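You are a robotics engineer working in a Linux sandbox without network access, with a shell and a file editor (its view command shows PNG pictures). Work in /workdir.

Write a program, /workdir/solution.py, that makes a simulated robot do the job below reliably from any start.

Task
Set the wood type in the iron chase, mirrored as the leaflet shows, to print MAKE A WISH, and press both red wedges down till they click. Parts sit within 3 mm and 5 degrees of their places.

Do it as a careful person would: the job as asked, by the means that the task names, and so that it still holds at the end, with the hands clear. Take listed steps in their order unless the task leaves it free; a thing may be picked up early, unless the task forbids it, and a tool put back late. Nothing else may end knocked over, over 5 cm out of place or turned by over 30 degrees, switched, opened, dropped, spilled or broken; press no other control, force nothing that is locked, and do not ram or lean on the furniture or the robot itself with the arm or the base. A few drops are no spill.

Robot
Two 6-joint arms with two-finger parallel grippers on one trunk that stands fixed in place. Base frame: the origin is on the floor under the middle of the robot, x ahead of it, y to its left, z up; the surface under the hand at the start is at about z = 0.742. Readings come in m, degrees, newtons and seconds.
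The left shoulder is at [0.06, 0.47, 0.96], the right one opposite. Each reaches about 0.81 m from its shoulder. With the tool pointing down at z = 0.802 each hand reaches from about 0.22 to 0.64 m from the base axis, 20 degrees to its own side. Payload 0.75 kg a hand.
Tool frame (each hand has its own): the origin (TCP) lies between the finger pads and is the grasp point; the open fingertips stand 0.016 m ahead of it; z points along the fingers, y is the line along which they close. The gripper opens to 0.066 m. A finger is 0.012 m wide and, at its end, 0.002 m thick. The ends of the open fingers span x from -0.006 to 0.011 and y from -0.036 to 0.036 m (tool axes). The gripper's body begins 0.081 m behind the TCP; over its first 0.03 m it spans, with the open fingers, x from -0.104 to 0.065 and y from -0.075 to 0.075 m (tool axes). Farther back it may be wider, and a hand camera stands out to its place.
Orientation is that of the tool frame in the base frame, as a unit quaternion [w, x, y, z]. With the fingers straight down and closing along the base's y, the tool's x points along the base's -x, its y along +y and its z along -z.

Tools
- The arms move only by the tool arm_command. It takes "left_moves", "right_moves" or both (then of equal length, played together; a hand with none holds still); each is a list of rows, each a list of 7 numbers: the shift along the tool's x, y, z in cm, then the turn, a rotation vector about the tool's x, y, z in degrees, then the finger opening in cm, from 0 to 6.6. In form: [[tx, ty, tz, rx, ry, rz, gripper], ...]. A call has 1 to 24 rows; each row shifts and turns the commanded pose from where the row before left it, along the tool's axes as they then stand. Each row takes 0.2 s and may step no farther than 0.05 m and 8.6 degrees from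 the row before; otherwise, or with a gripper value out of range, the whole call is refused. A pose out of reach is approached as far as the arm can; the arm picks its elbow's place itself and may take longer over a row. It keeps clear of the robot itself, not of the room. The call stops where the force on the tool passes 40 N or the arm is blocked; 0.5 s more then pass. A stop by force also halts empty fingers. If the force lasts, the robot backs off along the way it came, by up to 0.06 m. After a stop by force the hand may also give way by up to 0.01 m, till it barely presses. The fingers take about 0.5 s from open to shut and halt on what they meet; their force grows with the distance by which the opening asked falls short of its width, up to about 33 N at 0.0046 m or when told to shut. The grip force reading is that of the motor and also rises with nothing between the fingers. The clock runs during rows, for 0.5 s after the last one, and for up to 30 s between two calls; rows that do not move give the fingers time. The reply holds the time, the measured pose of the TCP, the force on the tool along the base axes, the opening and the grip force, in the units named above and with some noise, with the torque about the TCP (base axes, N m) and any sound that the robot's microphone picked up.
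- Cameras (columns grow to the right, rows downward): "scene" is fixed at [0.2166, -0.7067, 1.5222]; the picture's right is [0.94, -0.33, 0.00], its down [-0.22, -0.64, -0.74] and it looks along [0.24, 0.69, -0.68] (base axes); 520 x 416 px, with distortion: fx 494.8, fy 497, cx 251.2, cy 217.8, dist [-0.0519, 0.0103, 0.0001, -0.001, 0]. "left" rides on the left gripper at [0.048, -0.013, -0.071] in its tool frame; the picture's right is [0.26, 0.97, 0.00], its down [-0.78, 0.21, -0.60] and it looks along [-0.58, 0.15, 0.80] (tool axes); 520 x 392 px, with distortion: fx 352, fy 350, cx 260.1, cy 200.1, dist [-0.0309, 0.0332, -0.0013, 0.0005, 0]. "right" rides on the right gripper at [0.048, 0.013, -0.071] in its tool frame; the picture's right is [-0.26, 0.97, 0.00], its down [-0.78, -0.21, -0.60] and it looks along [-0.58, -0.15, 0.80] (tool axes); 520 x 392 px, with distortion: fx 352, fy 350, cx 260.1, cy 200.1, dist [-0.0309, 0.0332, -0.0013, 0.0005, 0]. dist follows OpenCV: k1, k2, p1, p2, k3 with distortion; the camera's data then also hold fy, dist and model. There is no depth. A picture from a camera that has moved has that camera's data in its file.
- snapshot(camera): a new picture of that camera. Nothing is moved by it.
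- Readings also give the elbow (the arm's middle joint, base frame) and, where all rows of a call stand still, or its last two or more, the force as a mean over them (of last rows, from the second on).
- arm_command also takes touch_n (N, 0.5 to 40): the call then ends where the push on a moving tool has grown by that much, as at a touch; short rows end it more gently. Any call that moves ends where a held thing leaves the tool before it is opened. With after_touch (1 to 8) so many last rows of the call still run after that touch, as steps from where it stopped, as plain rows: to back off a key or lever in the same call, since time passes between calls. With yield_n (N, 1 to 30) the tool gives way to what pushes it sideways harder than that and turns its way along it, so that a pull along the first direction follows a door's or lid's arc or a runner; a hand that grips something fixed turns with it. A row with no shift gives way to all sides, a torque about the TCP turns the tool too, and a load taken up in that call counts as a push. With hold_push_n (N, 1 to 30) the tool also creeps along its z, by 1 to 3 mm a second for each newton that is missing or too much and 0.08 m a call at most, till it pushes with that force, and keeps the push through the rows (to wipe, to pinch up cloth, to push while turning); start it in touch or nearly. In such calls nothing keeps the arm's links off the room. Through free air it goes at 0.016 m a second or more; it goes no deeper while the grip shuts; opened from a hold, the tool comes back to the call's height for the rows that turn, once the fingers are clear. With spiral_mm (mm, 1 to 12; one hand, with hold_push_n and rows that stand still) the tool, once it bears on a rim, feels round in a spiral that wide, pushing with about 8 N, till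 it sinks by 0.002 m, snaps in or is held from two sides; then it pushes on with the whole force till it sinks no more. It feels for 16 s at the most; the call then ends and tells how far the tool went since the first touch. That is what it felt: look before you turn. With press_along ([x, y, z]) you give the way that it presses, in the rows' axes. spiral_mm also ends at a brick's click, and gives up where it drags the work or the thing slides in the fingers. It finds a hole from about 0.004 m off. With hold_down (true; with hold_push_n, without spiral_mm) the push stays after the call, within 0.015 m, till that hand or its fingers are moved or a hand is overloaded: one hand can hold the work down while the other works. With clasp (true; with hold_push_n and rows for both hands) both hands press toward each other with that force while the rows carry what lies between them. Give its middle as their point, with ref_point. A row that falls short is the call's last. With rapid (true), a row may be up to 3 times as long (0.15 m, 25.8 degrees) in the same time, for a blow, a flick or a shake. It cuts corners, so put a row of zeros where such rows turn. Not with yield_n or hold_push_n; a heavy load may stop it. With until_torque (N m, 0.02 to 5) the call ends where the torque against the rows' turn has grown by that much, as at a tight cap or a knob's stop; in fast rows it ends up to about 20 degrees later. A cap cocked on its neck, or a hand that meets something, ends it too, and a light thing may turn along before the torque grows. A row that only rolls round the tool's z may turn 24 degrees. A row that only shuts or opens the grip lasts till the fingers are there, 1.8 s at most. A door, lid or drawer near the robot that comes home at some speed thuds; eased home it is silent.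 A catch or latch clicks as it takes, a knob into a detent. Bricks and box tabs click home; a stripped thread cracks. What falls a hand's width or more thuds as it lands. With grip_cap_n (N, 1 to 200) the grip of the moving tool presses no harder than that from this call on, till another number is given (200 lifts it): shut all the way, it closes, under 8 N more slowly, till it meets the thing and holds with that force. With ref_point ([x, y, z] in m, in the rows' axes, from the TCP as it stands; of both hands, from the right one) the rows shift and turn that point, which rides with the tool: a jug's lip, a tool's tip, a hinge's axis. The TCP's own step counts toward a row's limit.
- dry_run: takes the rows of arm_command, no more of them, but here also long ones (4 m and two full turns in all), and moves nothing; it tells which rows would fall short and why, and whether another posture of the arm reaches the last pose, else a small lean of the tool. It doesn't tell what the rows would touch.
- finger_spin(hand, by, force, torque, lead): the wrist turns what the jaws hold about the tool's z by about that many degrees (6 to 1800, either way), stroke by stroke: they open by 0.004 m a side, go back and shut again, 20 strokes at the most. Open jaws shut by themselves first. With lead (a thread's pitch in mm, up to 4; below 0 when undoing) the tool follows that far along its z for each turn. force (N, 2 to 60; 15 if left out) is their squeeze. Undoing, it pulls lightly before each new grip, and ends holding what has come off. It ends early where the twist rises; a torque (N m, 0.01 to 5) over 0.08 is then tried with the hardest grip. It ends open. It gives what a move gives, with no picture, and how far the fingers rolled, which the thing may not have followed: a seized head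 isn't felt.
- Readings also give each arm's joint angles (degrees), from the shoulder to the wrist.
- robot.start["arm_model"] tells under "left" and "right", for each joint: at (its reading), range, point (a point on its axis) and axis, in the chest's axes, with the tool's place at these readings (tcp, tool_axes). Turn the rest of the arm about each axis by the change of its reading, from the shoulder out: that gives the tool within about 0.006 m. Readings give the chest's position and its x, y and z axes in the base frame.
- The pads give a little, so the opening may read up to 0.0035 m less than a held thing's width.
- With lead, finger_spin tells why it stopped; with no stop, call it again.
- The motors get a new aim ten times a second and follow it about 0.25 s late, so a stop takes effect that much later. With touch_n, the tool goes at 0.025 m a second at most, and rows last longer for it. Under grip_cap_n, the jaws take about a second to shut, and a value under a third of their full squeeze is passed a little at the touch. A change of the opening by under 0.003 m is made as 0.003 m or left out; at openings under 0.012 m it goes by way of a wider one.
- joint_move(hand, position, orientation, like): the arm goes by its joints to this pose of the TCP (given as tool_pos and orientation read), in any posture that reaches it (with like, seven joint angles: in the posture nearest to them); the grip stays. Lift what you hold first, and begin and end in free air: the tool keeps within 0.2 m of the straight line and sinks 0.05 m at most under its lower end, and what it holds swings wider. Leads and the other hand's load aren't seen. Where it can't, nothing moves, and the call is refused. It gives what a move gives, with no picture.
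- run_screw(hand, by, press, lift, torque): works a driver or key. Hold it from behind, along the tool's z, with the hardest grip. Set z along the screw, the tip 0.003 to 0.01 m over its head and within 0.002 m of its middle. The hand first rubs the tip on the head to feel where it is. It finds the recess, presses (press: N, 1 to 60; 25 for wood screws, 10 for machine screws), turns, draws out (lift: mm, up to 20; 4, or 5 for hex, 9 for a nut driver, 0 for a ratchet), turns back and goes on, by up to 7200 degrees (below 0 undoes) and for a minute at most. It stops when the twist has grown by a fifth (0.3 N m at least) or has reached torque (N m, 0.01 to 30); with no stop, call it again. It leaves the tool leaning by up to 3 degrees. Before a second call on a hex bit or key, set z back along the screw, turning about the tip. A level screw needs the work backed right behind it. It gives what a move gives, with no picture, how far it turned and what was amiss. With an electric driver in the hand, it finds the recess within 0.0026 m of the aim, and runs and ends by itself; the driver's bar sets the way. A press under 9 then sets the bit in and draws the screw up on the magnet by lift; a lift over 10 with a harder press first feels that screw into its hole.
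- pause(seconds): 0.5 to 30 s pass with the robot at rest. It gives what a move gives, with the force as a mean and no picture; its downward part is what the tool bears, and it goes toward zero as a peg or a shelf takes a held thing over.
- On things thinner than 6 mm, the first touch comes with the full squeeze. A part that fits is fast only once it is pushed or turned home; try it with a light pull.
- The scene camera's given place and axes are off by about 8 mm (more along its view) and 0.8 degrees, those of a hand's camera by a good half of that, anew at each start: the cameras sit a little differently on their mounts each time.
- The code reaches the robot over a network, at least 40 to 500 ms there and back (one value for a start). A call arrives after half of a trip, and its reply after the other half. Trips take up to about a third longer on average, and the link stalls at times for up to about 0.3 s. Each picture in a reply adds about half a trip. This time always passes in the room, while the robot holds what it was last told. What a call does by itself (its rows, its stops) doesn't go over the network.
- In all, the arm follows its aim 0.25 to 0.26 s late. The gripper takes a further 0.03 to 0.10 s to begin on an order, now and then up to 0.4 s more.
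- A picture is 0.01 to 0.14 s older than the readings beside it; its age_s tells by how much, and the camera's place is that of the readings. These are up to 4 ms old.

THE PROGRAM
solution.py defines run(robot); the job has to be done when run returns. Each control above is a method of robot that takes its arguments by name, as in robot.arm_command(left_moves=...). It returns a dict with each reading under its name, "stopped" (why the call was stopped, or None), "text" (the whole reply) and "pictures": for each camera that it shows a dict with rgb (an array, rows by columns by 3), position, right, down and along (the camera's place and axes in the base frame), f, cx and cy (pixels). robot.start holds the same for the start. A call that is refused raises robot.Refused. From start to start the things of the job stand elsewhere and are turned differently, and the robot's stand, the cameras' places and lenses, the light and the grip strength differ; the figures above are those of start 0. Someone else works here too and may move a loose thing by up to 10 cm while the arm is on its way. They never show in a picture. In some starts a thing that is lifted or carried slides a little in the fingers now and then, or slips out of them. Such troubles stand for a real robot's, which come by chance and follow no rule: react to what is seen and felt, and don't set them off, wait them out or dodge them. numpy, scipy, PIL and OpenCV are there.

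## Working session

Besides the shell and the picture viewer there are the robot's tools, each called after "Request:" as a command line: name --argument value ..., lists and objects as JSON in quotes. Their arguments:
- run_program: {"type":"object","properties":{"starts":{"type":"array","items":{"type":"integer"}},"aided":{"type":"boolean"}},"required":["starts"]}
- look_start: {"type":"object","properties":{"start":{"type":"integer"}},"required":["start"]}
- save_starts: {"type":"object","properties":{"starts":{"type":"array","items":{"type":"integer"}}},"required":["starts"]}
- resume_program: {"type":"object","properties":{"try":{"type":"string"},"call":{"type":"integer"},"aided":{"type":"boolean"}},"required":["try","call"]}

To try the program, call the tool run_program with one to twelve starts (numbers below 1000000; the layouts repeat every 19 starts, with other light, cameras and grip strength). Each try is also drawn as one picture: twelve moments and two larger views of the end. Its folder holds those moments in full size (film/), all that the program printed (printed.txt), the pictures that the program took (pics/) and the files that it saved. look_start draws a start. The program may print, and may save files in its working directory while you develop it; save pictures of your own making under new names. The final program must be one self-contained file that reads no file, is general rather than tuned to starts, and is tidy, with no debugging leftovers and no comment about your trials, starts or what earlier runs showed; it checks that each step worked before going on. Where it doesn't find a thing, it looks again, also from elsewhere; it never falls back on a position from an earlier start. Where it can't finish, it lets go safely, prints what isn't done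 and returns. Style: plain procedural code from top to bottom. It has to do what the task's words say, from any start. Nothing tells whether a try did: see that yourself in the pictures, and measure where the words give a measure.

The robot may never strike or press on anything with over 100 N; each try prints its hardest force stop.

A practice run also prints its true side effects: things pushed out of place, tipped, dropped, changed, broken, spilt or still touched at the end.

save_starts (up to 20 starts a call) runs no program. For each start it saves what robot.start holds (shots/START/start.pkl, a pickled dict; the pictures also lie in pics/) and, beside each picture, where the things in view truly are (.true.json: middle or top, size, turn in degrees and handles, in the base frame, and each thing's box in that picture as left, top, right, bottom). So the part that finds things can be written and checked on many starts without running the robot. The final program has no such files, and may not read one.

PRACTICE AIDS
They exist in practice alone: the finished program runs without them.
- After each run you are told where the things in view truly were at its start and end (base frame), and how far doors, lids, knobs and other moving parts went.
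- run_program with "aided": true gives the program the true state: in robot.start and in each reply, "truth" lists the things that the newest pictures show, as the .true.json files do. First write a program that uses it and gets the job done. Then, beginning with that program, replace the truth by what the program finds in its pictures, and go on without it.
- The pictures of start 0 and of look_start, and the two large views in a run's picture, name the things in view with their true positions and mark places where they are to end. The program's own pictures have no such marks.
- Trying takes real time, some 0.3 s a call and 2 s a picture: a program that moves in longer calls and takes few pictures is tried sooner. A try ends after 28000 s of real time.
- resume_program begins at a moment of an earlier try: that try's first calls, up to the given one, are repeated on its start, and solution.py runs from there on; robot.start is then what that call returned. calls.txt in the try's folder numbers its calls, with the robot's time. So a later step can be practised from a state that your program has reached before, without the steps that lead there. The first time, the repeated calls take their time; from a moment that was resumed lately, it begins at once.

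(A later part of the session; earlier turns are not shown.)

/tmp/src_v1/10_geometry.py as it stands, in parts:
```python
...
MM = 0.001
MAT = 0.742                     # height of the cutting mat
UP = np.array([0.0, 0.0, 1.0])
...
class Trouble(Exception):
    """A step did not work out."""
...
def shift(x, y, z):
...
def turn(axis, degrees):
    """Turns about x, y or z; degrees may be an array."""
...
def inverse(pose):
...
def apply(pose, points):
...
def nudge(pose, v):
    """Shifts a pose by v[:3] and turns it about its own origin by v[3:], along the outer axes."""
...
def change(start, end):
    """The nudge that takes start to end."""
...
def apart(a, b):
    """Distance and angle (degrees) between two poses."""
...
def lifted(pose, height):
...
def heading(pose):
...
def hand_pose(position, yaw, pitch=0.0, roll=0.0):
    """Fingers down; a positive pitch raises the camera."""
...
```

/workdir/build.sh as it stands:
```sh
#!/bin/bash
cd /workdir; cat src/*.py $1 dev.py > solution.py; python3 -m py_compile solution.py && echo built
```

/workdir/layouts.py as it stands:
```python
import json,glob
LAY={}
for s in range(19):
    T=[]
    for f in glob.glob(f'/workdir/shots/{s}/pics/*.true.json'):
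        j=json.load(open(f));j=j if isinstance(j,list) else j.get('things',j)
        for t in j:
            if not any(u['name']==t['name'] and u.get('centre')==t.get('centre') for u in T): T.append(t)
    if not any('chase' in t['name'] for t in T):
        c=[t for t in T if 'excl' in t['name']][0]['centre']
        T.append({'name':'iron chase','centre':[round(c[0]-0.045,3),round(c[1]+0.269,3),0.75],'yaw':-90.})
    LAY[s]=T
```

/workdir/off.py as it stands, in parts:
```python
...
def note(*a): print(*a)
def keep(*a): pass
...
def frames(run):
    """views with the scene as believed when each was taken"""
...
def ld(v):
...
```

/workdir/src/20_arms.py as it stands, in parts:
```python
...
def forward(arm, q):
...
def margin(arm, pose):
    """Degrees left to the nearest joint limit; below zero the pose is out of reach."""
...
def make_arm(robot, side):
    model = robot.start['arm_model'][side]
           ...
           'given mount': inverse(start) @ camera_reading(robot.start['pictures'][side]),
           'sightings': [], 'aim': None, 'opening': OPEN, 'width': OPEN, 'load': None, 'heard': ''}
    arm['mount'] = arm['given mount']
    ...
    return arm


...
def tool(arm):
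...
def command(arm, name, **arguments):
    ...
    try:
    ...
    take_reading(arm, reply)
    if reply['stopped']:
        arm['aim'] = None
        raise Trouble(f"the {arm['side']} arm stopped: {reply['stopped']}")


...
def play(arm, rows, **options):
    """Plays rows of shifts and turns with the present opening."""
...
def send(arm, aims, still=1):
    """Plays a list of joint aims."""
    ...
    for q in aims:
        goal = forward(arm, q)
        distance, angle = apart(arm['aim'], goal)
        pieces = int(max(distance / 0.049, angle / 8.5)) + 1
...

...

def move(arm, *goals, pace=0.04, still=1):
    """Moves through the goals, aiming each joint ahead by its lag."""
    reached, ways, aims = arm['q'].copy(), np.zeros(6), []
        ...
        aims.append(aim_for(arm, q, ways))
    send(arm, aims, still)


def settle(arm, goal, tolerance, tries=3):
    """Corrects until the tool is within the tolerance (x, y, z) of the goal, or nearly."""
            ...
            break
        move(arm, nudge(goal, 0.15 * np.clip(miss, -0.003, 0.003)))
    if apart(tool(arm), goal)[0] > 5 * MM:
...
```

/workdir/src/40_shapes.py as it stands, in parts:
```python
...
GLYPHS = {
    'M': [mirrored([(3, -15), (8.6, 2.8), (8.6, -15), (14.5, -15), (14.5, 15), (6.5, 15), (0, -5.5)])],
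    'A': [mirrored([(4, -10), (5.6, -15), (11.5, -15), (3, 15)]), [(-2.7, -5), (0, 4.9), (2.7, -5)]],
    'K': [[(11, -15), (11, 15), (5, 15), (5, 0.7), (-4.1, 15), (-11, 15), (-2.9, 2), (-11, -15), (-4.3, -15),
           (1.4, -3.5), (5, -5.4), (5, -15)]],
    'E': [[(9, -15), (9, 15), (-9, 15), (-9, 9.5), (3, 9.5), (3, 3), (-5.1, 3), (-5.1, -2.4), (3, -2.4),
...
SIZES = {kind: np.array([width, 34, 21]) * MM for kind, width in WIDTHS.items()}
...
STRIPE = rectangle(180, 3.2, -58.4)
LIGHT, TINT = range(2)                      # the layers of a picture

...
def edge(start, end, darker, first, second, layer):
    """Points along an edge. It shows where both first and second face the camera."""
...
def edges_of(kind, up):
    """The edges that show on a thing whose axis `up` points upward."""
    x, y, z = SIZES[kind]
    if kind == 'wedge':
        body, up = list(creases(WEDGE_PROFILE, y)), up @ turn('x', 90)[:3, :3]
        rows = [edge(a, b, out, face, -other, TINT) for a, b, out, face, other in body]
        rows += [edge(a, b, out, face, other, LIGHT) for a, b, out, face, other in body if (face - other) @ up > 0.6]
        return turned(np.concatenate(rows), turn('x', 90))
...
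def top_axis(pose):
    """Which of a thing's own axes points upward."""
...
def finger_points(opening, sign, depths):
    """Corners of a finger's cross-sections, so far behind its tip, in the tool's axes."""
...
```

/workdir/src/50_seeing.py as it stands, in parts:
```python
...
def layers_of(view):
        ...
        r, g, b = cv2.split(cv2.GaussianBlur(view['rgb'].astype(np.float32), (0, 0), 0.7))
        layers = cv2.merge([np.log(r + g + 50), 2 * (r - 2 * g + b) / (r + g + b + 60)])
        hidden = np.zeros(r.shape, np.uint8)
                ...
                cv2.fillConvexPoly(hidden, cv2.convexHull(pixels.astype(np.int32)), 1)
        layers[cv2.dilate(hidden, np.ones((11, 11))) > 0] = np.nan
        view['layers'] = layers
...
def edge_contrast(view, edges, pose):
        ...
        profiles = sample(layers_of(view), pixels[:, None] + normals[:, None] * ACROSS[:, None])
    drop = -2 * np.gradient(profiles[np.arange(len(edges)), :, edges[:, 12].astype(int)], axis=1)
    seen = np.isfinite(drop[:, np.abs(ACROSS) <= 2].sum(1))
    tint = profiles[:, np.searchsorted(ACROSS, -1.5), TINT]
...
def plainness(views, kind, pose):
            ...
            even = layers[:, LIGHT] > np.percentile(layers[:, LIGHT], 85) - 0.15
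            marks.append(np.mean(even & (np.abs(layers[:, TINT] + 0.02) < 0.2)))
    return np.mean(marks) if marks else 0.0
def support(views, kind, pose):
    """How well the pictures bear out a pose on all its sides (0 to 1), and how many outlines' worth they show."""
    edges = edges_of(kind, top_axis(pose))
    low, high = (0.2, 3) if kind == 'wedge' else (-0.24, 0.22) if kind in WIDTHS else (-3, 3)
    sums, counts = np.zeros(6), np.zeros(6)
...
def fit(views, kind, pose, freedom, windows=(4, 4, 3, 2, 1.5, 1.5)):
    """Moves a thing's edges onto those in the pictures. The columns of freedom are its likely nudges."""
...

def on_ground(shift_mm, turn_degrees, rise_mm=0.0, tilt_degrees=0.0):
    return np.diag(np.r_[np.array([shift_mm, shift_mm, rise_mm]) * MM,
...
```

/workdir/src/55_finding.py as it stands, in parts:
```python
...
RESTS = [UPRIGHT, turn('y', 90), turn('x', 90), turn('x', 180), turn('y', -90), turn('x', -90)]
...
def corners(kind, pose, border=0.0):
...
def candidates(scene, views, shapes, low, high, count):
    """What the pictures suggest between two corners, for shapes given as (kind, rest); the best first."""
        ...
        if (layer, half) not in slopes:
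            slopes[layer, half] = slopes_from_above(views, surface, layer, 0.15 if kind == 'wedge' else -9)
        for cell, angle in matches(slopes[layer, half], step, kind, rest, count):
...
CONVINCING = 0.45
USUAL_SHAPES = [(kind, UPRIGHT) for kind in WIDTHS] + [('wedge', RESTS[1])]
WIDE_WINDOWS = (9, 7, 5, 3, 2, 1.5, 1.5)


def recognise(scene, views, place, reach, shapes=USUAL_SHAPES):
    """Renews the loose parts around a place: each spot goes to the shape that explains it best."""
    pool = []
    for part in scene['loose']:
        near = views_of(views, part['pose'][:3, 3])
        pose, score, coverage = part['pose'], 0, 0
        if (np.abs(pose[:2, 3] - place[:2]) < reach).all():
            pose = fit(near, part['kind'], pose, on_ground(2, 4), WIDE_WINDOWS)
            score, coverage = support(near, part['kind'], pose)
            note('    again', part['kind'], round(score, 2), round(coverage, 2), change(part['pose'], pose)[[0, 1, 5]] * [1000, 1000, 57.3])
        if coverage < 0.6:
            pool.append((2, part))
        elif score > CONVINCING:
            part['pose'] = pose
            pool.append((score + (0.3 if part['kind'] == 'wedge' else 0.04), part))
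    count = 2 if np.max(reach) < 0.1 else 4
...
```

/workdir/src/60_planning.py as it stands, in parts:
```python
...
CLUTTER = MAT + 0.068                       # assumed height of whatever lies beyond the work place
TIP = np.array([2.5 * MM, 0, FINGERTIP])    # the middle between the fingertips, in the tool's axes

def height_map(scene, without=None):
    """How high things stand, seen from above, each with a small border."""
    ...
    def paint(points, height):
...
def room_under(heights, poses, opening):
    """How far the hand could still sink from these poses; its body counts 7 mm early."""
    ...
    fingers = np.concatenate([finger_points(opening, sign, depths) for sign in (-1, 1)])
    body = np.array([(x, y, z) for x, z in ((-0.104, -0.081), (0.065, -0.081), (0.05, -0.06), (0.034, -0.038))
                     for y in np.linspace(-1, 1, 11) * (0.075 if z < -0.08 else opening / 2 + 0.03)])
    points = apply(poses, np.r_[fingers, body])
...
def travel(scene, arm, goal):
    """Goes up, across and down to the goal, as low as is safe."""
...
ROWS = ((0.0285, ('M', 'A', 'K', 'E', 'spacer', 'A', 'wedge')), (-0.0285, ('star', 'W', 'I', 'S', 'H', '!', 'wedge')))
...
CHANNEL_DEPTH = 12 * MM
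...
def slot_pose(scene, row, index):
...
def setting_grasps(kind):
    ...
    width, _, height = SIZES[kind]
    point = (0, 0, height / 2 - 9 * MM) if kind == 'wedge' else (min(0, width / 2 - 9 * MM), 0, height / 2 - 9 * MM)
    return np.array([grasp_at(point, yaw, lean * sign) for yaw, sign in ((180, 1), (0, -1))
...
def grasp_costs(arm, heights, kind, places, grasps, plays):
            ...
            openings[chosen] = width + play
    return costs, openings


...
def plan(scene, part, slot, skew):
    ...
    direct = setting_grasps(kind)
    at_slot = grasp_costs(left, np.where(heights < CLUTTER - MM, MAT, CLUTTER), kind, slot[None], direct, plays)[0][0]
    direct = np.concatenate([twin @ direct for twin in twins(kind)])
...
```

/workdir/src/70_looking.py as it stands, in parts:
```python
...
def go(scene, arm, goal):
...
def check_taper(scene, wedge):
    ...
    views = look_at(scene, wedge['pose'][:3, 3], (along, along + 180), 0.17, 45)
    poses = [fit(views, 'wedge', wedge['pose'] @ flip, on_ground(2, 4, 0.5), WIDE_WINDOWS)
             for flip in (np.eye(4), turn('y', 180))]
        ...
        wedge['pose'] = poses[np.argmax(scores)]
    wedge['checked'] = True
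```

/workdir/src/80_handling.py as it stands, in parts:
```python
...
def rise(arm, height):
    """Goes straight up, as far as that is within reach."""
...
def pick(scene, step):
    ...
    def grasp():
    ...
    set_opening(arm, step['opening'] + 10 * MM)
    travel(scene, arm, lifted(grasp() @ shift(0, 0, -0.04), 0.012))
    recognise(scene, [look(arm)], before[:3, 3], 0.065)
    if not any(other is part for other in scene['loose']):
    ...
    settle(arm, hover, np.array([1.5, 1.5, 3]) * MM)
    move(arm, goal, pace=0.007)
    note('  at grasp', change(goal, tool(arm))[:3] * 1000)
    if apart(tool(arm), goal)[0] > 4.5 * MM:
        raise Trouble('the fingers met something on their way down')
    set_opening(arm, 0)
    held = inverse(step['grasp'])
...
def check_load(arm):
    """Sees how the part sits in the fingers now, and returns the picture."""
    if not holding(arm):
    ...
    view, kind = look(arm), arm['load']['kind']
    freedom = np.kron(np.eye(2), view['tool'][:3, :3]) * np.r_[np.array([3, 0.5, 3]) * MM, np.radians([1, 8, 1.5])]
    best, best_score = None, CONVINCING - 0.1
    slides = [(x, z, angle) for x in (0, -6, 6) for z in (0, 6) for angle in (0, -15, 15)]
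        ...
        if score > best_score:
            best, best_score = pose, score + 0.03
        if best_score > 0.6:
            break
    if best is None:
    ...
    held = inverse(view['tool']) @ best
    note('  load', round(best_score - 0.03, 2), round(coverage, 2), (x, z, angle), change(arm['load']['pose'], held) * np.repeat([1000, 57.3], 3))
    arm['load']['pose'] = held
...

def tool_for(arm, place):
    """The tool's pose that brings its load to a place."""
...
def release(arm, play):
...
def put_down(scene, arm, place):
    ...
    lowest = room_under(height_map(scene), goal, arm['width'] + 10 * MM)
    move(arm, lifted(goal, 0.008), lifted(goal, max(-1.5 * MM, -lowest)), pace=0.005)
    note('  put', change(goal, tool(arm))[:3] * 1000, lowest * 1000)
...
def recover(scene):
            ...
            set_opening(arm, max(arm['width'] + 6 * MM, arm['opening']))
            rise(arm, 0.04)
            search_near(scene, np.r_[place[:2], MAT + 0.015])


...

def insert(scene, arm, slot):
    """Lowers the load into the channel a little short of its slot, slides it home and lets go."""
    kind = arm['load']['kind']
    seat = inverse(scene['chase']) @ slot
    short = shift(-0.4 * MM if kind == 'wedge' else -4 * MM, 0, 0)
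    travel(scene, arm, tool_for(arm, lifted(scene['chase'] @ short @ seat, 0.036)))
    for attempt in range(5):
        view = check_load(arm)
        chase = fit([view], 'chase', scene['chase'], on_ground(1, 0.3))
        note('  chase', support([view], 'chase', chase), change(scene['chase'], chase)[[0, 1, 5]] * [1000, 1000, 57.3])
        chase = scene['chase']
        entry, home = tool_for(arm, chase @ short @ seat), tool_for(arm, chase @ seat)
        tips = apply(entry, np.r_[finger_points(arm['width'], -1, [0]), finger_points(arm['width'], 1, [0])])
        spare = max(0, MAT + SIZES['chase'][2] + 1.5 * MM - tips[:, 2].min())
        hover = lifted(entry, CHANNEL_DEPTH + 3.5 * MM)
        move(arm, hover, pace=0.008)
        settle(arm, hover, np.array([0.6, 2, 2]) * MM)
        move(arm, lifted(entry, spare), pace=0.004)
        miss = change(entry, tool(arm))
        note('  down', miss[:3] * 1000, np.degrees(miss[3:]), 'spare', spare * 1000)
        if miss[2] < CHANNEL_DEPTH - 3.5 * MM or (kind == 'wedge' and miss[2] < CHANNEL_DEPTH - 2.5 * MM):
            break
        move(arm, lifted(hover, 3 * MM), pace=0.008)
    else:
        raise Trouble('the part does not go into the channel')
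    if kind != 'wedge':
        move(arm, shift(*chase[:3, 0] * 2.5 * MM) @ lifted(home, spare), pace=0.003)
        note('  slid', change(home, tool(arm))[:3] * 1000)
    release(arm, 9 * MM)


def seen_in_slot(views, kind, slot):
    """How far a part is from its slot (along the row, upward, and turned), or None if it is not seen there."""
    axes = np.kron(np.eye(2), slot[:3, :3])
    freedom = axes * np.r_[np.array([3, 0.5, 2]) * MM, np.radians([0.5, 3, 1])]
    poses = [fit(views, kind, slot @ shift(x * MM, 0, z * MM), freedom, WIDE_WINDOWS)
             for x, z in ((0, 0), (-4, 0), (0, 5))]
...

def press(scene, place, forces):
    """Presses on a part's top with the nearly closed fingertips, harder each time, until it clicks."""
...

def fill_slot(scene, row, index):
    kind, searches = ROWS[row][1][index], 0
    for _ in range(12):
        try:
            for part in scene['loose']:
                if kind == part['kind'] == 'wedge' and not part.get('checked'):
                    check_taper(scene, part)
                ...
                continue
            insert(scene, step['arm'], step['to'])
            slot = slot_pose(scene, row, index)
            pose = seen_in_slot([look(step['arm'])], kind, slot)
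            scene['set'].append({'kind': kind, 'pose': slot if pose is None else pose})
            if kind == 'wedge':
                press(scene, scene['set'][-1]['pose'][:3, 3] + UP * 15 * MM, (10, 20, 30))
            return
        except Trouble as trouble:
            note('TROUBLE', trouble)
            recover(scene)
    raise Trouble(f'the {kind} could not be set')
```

View /workdir/v/a.png

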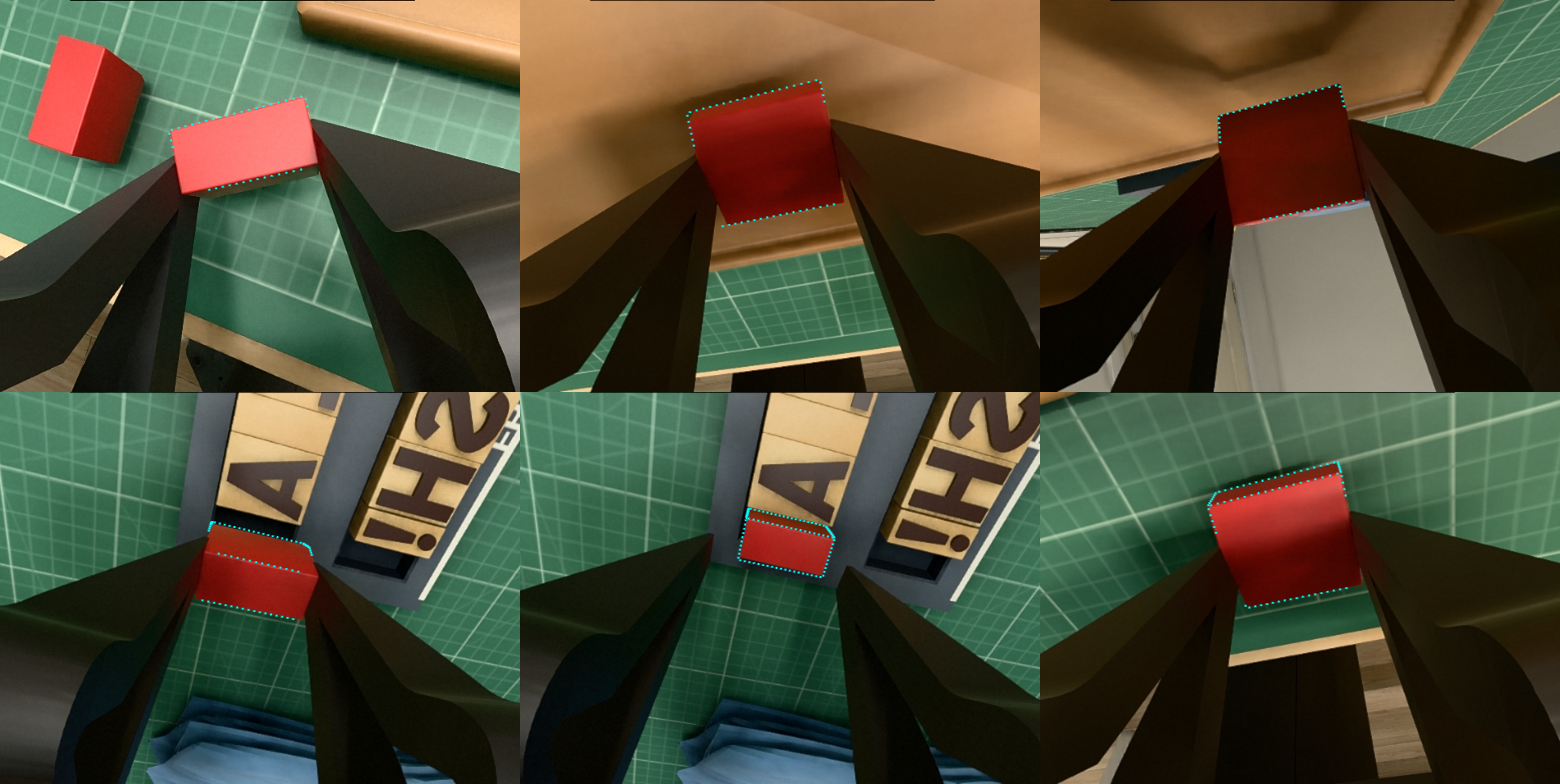

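```bash
cd /workdir && cat > ed.py <<'E'
def sub(f,a,b,n=1):
    f=_f(f);s=open(f).read();assert a in s,(f,a);open(f,'w').write(s.replace(a,b) if n==0 else s.replace(a,b,n))
def between(f,a,b,new):
    f=_f(f);s=open(f).read();i=s.index(a);j=s.index(b,i) if b else len(s);open(f,'w').write(s[:i]+new+s[j:])
def _f(f):
    import glob
    return glob.glob(f'/workdir/src/{f}_*.py')[0] if isinstance(f,int) else f
E
python3 - <<'E'
from ed import *
sub(40,"LIGHT, TINT = range(2)                      # the layers of a picture","LIGHT, TINT, CREASE = range(3)              # an edge is a drop in lightness, in tint, or any change of lightness")
sub(40,"edge(a, b, out, face, other, LIGHT) for a, b, out, face, other in body if (face - other) @ up > 0.6]","edge(a, b, out, face, other, CREASE) for a, b, out, face, other in body if (face - other) @ up > 0.6]")
sub(40,"""    x, y, z = SIZES[kind]
    if kind == 'wedge':""","""    if kind == 'wedge top':
        rows = edges_of('wedge', up)
        return rows[rows[:, 2] > SIZES['wedge'][2] / 2 - MM]
    x, y, z = SIZES[kind]
    if kind == 'wedge':""")
sub(50,"2 * (r - 2 * g + b) / (r + g + b + 60)","(2 * r - 3.5 * g + 1.3 * b) / (r + g + b + 60)")
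sub(50,"np.ones((11, 11))","np.ones((7, 7))")
sub(50,"edges[:, 12].astype(int)], axis=1)\n","(edges[:, 12] == TINT) * 1], axis=1)\n    drop = np.where(edges[:, 12:] == CREASE, np.abs(drop), drop)\n")
sub(50,"np.abs(layers[:, TINT] + 0.02) < 0.2","np.abs(layers[:, TINT] + 0.08) < 0.22")
sub(50,"(0.2, 3) if kind == 'wedge' else (-0.24, 0.22)","(0.12, 3) if 'wedge' in kind else (-0.3, 0.17)")
sub(55,"0.15 if kind == 'wedge'","0.1 if kind == 'wedge'")
sub(55,"""        elif score > CONVINCING:
            part['pose'] = pose
            pool.append((score + (0.3 if part['kind'] == 'wedge' else 0.04), part))""","""        elif score > CONVINCING - 0.1:
            part['pose'] = pose
            pool.append((score + (0.15 if part['kind'] == 'wedge' else 0.04), part))""")
# arms
sub(20,"'sightings': [], 'aim': None,","'sightings': [], 'avoid': [], 'drift': np.zeros(3),\n           'aim': None,")
sub(20,"""    if reply['stopped']:
        arm['aim'] = None
        raise Trouble(f"the {arm['side']} arm stopped: {reply['stopped']}")""","""    if reply['stopped'] or 'out of reach' in reply['text']:
        arm['aim'] = None
        raise Trouble(f"the {arm['side']} arm stopped: {reply['stopped'] or 'out of reach'}")""")
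sub(20,"        goal = forward(arm, q)\n        distance","        goal = shift(*arm['drift']) @ forward(arm, q)\n        distance")
sub(20,'''def move(arm, *goals, pace=0.04, still=1):
    """Moves through the goals, aiming each joint ahead by its lag."""''','''def move(arm, *goals, pace=0.04, still=1, learn=0.15):
    """Moves through the goals, aiming each joint ahead by its lag. In free air it learns from the miss."""''')
sub(20,"""    send(arm, aims, still)
""","""    send(arm, aims, still)
    arm['drift'] += still * learn * np.clip(change(tool(arm), goals[-1])[:3], -2.5 * MM, 2.5 * MM)
""")
sub(20,"move(arm, nudge(goal, 0.15 * np.clip(miss, -0.003, 0.003)))","move(arm, nudge(goal, 0.15 * np.clip(miss, -0.003, 0.003)), learn=0.25)")
# planning
sub(60,"""    for part in scene['loose']:
        paint(corners(part['kind'], part['pose'], 0.035), MAT)
""","""    for part in scene['loose']:
        paint(corners(part['kind'], part['pose'], 0.035), MAT)
    for arm in scene['arms'].values():
        paint(apply(arm['base'], STAND), STAND[0, 2])
""")
sub(60,"TIP = np.array","STAND = np.array([(x, y, 0.843) for x in (-0.1, 0.18) for y in (-0.6, 0.6)])      # the plate under the arms\nTIP = np.array")
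sub(60,"""    body = np.array([(x, y, z) for x, z in ((-0.104, -0.081), (0.065, -0.081), (0.05, -0.06), (0.034, -0.038))
                     for y in""","""    outline = (-0.104, -0.115), (-0.104, -0.081), (0.034, -0.038), (0.05, -0.06), (0.065, -0.081), (0.065, -0.115)
    body = np.array([(x, y, z) for x, z in outline
                     for y in""")
sub(60,"np.where(heights < CLUTTER - MM, MAT, CLUTTER)","np.where(heights < CLUTTER - MM, MAT, heights)")
sub(60,"""    return costs, openings
""","""    for failed in arm['avoid']:
        costs += 2 * ((np.linalg.norm(poses[..., :3, 3] - failed[:3, 3], axis=-1) < 0.06)
                      & (np.einsum('...ij,ij', poses[..., :3, :3], failed[:3, :3]) > 2.85))
    return costs, openings
""")
sub(60,"height / 2 - 9 * MM) if kind == 'wedge' else (min(0, width / 2 - 9 * MM), 0, height / 2 - 9 * MM)","height / 2 - 9 * MM) if kind == 'wedge' else (min(0, width / 2 - 9 * MM), 0, height / 2 - 8.5 * MM)")
# handling
sub(80,"""    travel(scene, arm, lifted(grasp() @ shift(0, 0, -0.04), 0.012))
""","""    viewpoint = lifted(grasp() @ shift(0, 0, -0.04), 0.012)
    travel(scene, arm, lifted(viewpoint, max(0, -room_under(height_map(scene), viewpoint, arm['opening']))))
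""")
sub(80,"""    move(arm, goal, pace=0.007)
    note('  at grasp', change(goal, tool(arm))[:3] * 1000)
    if apart(tool(arm), goal)[0] > 4.5 * MM:
        raise Trouble('the fingers met something on their way down')
""","""    move(arm, goal, pace=0.007, learn=0)
    note('  at grasp', change(goal, tool(arm))[:3] * 1000)
    if tool(arm)[2, 3] - goal[2, 3] > 5.5 * MM:
        raise Trouble('the fingers met something on their way down')
    settle(arm, goal, np.array([3, 3, 2.5]) * MM, tries=1)
""")
sub(80,"np.radians([1, 8, 1.5])]","np.radians([1, 4, 1.5])]")
sub(80,"""            best, best_score = pose, score + 0.03
        if best_score > 0.6:
            break""","""            best, best_score = pose, score + (0.01 if x or z or angle else 0.12)
        if best_score > 0.68:
            break""")
sub(80,"round(best_score - 0.03, 2)","round(best_score, 2)")
sub(80,"lifted(goal, max(-1.5 * MM, -lowest)), pace=0.005)","lifted(goal, max(-3 * MM, -lowest)), pace=0.005, learn=0)")
between(80,"def insert(","def seen_in_slot",'''def insert(scene, arm, slot):
    """Lowers the load into the channel a little short of its slot, slides it home and lets go."""
    kind, chase = arm['load']['kind'], scene['chase']
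    along, across = chase[:3, 0], chase[:3, 1]
    short = shift(*along * (-0.4 * MM if kind == 'wedge' else -4 * MM))
    travel(scene, arm, tool_for(arm, lifted(short @ slot, 0.036)))
    for attempt in range(4):
        check_load(arm)
        entry, home = tool_for(arm, short @ slot), tool_for(arm, slot)
        tips = apply(entry, np.r_[finger_points(arm['width'], -1, [0]), finger_points(arm['width'], 1, [0])])
        spare = max(MM, MAT + SIZES['chase'][2] + 1.5 * MM - tips[:, 2].min())
        hover, low = lifted(entry, CHANNEL_DEPTH + 3.5 * MM), lifted(entry, spare)
        move(arm, hover, pace=0.008)
        settle(arm, hover, np.array([0.8, 2, 2.5]) * MM)
        move(arm, low, pace=0.004, learn=0)
        note('  down', change(entry, tool(arm))[:3] * 1000, np.degrees(change(entry, tool(arm))[3:]), 'spare', round(spare * 1000, 1))
        depth = entry[2, 3] + CHANNEL_DEPTH - tool(arm)[2, 3]
        if -3 * MM < depth < 3.5 * MM:
            wiggle = [nudge(low, np.r_[(along * a + across * b - UP * 4) * MM, 0, 0, np.radians(c)])
                      for a, b, c in ((2, 1, 1), (-2, 1, -1), (2, -1, -1), (-2, -1, 1), (0, 0, 0))]
            move(arm, *wiggle, low, pace=0.003, learn=0)
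            depth = entry[2, 3] + CHANNEL_DEPTH - tool(arm)[2, 3]
            note('  wiggled', change(entry, tool(arm))[:3] * 1000)
        if depth > 3 * MM:
            break
        move(arm, lifted(hover, 0.012), pace=0.008, learn=0)
    else:
        raise Trouble('the part does not go into the channel')
    if kind != 'wedge':
        move(arm, shift(*along * 3 * MM) @ lifted(home, spare), pace=0.003, learn=0)
        note('  slid', change(home, tool(arm))[:3] * 1000)
    release(arm, 9 * MM)


''')
sub(80,"""    axes = np.kron(np.eye(2), slot[:3, :3])
    freedom = axes""","""    axes, kind = np.kron(np.eye(2), slot[:3, :3]), 'wedge top' if kind == 'wedge' else kind
    freedom = axes""")
between(80,"def press(","def fill_slot",'''def clicked(arm):
    return 'snap' in arm['heard'] or 'click' in arm['heard']


def press(scene, place, forces):
    """Presses on a part's top with the closed fingertips, harder each time, until it clicks."""
    arm = scene['arms']['left']
    poses = np.array([hand_pose(place, heading(scene['chase']) + yaw, pitch) @ shift(*-TIP)
                      for pitch in (0, 5, -5, 10, -10, 20, -20) for yaw in (0, 180)])
    goal = poses[np.argmax(margin(arm, poses) > 3)]
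    arm['opening'] = 4 * MM
    travel(scene, arm, lifted(goal, 8 * MM))
    settle(arm, lifted(goal, 8 * MM), np.array([2, 1.2, 3]) * MM)
    move(arm, goal, pace=0.004, learn=0)
    for force in forces:
        play(arm, [np.zeros(6)] * 10, hold_push_n=force, press_along=(-goal[2, :3]).tolist())
        note('  pressed', force, change(goal, tool(arm))[:3] * 1000)
        if clicked(arm):
            break
    arm['aim'] = None
    play(arm, [np.r_[goal[2, :3] * 1.5, 0, 0, 0]] * 5)
    note('  off', change(goal, tool(arm))[:3] * 1000)


''')
sub(80,"""    kind, searches = ROWS[row][1][index], 0
    for _ in range(12):
        try:
""","""    kind, searches = ROWS[row][1][index], 0
    for _ in range(12):
        step = None
        try:
""")
sub(80,"            insert(scene, step['arm'], step['to'])\n","            step['arm']['heard'] = ''\n            insert(scene, step['arm'], step['to'])\n")
sub(80,"""            if kind == 'wedge':
                press(scene, scene['set'][-1]['pose'][:3, 3] + UP * 15 * MM, (10, 20, 30))""","""            if kind == 'wedge' and not clicked(step['arm']):
                press(scene, scene['set'][-1]['pose'][:3, 3] + UP * 15 * MM, (10, 17, 24, 30, 30))""")
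sub(80,"""            note('TROUBLE', trouble)
""","""            note('TROUBLE', trouble)
            if step and 'out of reach' in str(trouble):
                step['arm']['avoid'].append((step['to'] if step['arm']['load'] else step['part']['pose']) @ step['grasp'])
""")
sub(80,"""            rise(arm, 0.04)
            search_near""","""            rise(arm, 0.04)
            scene['loose'] = [part for part in scene['loose'] if np.linalg.norm(part['pose'][:3, 3] - place) > 0.04]
            search_near""")
E
cat > t10.py <<'E'
exec(open('off.py').read())
F={v['n']:v for v in frames('008_start5')}
V=[ld(F[n]) for n in(479,481,483,485)];sc=F[479]['scene'];pl=np.array([.3385,.0887,.757])
print([(round(c['support'],2),top_axis(c['pose'])) for c in candidates(sc,V,[('wedge',r) for r in RESTS],pl[:2]-.14,pl[:2]+.14,2)][:6])
sc=F[476]['scene'];recognise(sc,[ld(F[476])],pl,0.065);print([(p['kind'],top_axis(p['pose'])) for p in sc['loose']])
for run,ns in(('008_start5',(462,501)),('008_start9',(99,331,442,462,484,574)),('008_start0',(206,362,532,410,457))):
  for v in frames(run):
    if v['n'] in ns:
        a=v['scene']['arms'][v['side']];look=lambda arm:ld(v);print(v['n'],a['load']['kind'],end=' ');check_load(a)
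v=[v for v in frames('008_start9') if v['n']==492][0];seen_in_slot([ld(v)],'wedge',slot_pose(v['scene'],0,6))
E
python3 t10.py | sed 's/np.float64//g'; python3 tplan.py 0 0 1 2 3 4 5 6 7 8 9 | cut -c1-170 &  python3 tplan.py 0 10 11 12 13 14 15 16 17 18 | cut -c1-170; wait
```

```text
[((0.6), ((0.0), (0.0), (1.0))), ((0.6), ((0.0), (0.0), (1.0))), ((0.39), ((-0.0), (-1.0), (-0.0))), ((0.38), ((0.0), (1.0), (0.0))), ((0.36), ((-0.0), (-1.0), (-0.0))), ((0.36), ((0.0), (1.0), (0.0)))]
    again wedge 0.63 1.74 [-0.17  0.11  0.73]
[('wedge', ((-1.0), (-0.0), (-0.0))), ('wedge', ((0.0), (0.0), (1.0)))]
462 wedge   load 0.68 1.22 (0, 0, 0) [-1.29 -0.12  1.06 -0.08 -1.58 -0.31]
501 wedge   load 0.86 0.67 (0, 0, 15) [ 2.14  0.19  2.27  0.36 13.02 -0.18]
99 A   load 0.53 0.71 (6, 6, 15) [-0.05 -0.17 -0.61 -0.05 -1.96  0.31]
331 I   load unclear 0.1497051906032813 0.3020833333333333
442 wedge   load 0.75 1.05 (0, 0, 0) [-0.8   0.09  1.83  0.31 -1.93  0.72]
462 wedge   load 0.81 0.53 (0, 0, 0) [-1.22 -0.01  2.14  0.12 -0.68 -0.2 ]
484 wedge   load 0.77 1.29 (0, 0, 0) [-0.08  0.04  0.59 -0.07  0.69 -0.47]
574 wedge   load 0.89 1.08 (0, 0, 0) [-0.52  0.17  1.66  0.49 -2.22  0.58]
206 spacer   load unclear 0.2829888004818817 0.3888888888888889
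362 I   load unclear 0.14358719891687444 0.21875
410 S   load 0.68 0.57 (0, 0, 0) [ 0.15  0.08 -0.6  -0.19  0.05 -0.34]
457 H   load 0.83 0.63 (0, 0, 0) [-0.32 -0.02  2.51 -0.03 -0.72  0.15]
532 !   load 0.58 0.58 (6, 6, 15) [ 1.73 -0.2  -0.55 -0.15  2.12 -0.34]
  in slot wedge top [0.78 0.78 0.8 ] [ 0.58 -0.47  3.46  0.23  0.19 -0.25]
10 27 4 M:r10l15 A:l10l0 K:r10l10 E:r10l10 sp:r10l10 A:r10l10 st:r10l10 W:l0 I:r0l5 S:r30l10 H:l0l0 !:r10l0 we:r-50l5 we:r-50l5
11 24 4 M:r20l0 A:l0 K:l20l0 E:r10l0 sp:l5 A:r10l10 st:l5 W:l-15 I:l20l0 S:l15 H:l0 !:l30l0 we:l0l40l0 we:r0r40l0
12 24 4 M:r10l5 A:l0 K:r10l0 E:l15 sp:l5 A:r10l0 st:r0l0 W:l20l5 I:l20 S:l25 H:l0 !:r20l0 we:r0r40l5 we:r0r40l5
13 25 4 M:r30l5 A:l0 K:r10l5 E:r10l5 sp:l5 A:r20l5 st:l30 W:r0l10 I:r10l5 S:l35 H:l5 !:l40s-20l0 we:r0r40l0 we:r0r40l0
14 26 4 M:r10l5 A:l0 K:r10l0 E:r0l10 sp:l5 A:r10l0 st:r0l10 W:r0l10 I:r0l10 S:l25 H:l0 !:r20l0 we:l0l-50l0 we:r0r40l5
15 29 4 M:r10l5 A:l10l5 K:r10l0 E:r10l0 sp:r10l0 A:r10l0 st:r10l5 W:r10l0 I:r10l0 S:r30l0 H:l5 !:r10l0 we:r0r40l10 we:r0r40l0
16 24 4 M:r20l0 A:l0 K:r0l15 E:l0 sp:l5 A:r10l5 st:r0l5 W:l0 I:r10l0 S:l15 H:l0 !:l30l0 we:r0l-50l0 we:r0r40l0
17 22 3 M:r20l0 A:l0 K:l25 E:r0l5 sp:l5 A:r10l5 st:l0 W:l0 I:r40tl0 S:l15 H:l0 !:l30l0 we:r40l0 we:r0r40l0
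18 27 4 M:r0l15 A:r10l10 K:r0l5 E:r0l5 sp:l20 A:r0l5 st:r0l5 W:r0l5 I:r10l5 S:r20l0 H:l5 !:r10l0 we:r-50l0 we:r10r40l0
0 28 5 M:r10l5 A:l10l5 K:r10l0 E:r10l0 sp:r0l0 A:r10l0 st:l5 W:r10l0 I:r10l0 S:r30l0 H:l5 !:r10l0 we:r0r40l10 we:r0r40l0
1 28 4 M:r10l5 A:l10l5 K:r0l5 E:r10l10 sp:r0l5 A:r10l0 st:r0l5 W:r0l5 I:l15 S:r30l10 H:l0 !:r10l0 we:r0r40l10 we:r0r40l0
2 23 4 M:r20l5 A:l0 K:r10l0 E:l20 sp:l5 A:r10l0 st:l-10 W:r10l0 I:l-15 S:l15 H:l0 !:l30l0 we:l0l40l0 we:r0r40l0
3 27 4 M:r10l10 A:r10l5 K:r10l5 E:r10l5 sp:r10l5 A:r10l5 st:r10l5 W:l35 I:r10l5 S:r20l5 H:l0 !:r10l0 we:r-50l0 we:r10r40l0
4 23 4 M:r30l5 A:l0 K:l-15 E:l0 sp:r0l10 A:r20l0 st:l0 W:l35 I:r10l5 S:l35 H:l5 !:l40s-20l0 we:r20l-50l5 we:r10r40l0
5 25 2 M:r20l15 A:l30l10 K:r20l5 E:r20l5 sp:l20 A:r10l15 st:r0l15 W:r-10l15 I:l30 S:r-50l0 H:l0 !:r20l0 we:r40l5 we:r-50l5
6 26 5 M:r10l5 A:l0 K:r0l0 E:l20 sp:r0l0 A:r10l5 st:r0l0 W:r10l0 I:r0l0 S:l10 H:l0 !:r10l0 we:r0r40l0 we:r0r40l0
7 27 4 M:r10l5 A:l10l5 K:r0l5 E:l0t sp:r0l5 A:r10l0 st:r0l5 W:r10l0 I:r0l5 S:r30l10 H:l0 !:r10l0 we:r40l10 we:r0r40l0
8 22 4 M:r20l10 A:l0 K:l0 E:l0 sp:l30 A:r10l10 st:r0l10 W:l0 I:l5 S:l15 H:l0 !:l30l0 we:r0l-50l0 we:r0r40l0
9 24 4 M:r10l5 A:l0 K:r10l5 E:r0l0 sp:l5 A:r10l0 st:l35 W:l30 I:r10l0 S:l25 H:l0 !:r20l0 we:r0r40l5 we:r0r40l5
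```

```bash
cd /workdir && python3 - <<'E'
from ed import *
sub(50,"def on_ground(","""def best_fit(views, kind, guesses, freedom):
    \"\"\"The pose that the pictures bear out best, with its support and coverage. The first guess is favoured.\"\"\"
    best = guesses[0], *support(views, kind, guesses[0])
    for guess in guesses:
        for windows in ((3, 2, 1.5, 1.5), (9, 7, 5, 3, 2, 1.5, 1.5)):
            pose = fit(views, kind, guess, freedom, windows)
            score, coverage = support(views, kind, pose)
            if score > best[1] + (0 if guess is guesses[0] else 0.08):
                best = pose, score, coverage
        if best[1] > 0.6:
            break
    return best


def on_ground(""")
sub(55,"WIDE_WINDOWS = (9, 7, 5, 3, 2, 1.5, 1.5)\n","")
sub(55,"""            pose = fit(near, part['kind'], pose, on_ground(2, 4), WIDE_WINDOWS)
            score, coverage = support(near, part['kind'], pose)
""","""            pose, score, coverage = best_fit(near, part['kind'], [pose], on_ground(2, 4))
""")
between(70,"    poses = [fit(views, 'wedge'","    wedge['checked']","""    fits = [best_fit(views, 'wedge', [wedge['pose'] @ flip], on_ground(2, 4, 0.5))
            for flip in (np.eye(4), turn('y', 180))]
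    note('taper', [round(f[1], 2) for f in fits])
    pose, score, _ = max(fits, key=lambda entry: entry[1])
    if score > CONVINCING:
        wedge['pose'] = pose
""")
between(80,"    best, best_score = None","def tool_for","""    guesses = [view['tool'] @ nudge(arm['load']['pose'], [x * MM, 0, z * MM, 0, np.radians(angle), 0])
               for angle in ((0, -15, 15) if kind in GLYPHS else (0,)) for z in (0, 5, 10) for x in (0, -5, 5)]
    pose, score, coverage = best_fit([view], kind, guesses, freedom)
    note('  load' if score > CONVINCING - 0.05 else '  load unclear', round(score, 2), round(coverage, 2), change(arm['load']['pose'], inverse(view['tool']) @ pose) * np.repeat([1000, 57.3], 3))
    if score > CONVINCING - 0.05:
        arm['load']['pose'] = inverse(view['tool']) @ pose
        keep('held', (kind, pose))


""")
sub(80,'"""Sees how the part sits in the fingers now, and returns the picture."""','"""Sees how the part sits in the fingers now."""')
between(80,"    poses = [fit(views, kind, slot @","def clicked","""    guesses = [slot @ shift(x * MM, 0, z * MM) for z in (0, 5, 10) for x in (0, -4)]
    pose, score, _ = best_fit(views, kind, guesses, freedom)
    note('  in slot', kind, round(score, 2), change(slot, pose) * np.repeat([1000, 57.3], 3))
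    keep('slot', (kind, pose))
    return pose if score > CONVINCING - 0.1 else None


""")
E
python3 t10.py | sed 's/np.float64//g' | tail -12; ./build.sh
```

```text
99 A   load 0.41 0.69 [-0.05 -0.17 -0.61 -0.05 -1.96  0.31]
331 I   load unclear 0.27 0.23 [-0.16  0.03  0.9  -0.08 -0.87  0.06]
442 wedge   load 0.63 1.05 [-0.8   0.09  1.83  0.31 -1.93  0.72]
462 wedge   load 0.79 0.83 [-1.17 -0.    1.99  0.11 -1.04 -0.21]
484 wedge   load 0.65 1.29 [-0.06  0.04  0.56 -0.09  0.66 -0.45]
574 wedge   load 0.78 1.08 [-0.47  0.17  1.56  0.42 -2.01  0.49]
206 spacer   load unclear 0.29 0.35 [ 5.82  0.21 -1.49  0.21 -0.03  0.51]
362 I   load unclear 0.2 0.18 [-0.02  0.05 -0.57  0.08 -0.91  0.03]
410 S   load 0.57 0.57 [ 0.12  0.07 -0.56 -0.18 -0.05 -0.31]
457 H   load 0.71 0.63 [-0.32 -0.02  2.51 -0.03 -0.72  0.15]
532 !   load 0.46 0.52 [ 1.73 -0.2  -0.55 -0.15  2.12 -0.34]
  in slot wedge top 0.78 [ 0.49 -0.11  2.79  0.76  0.22 -0.16]
built
```

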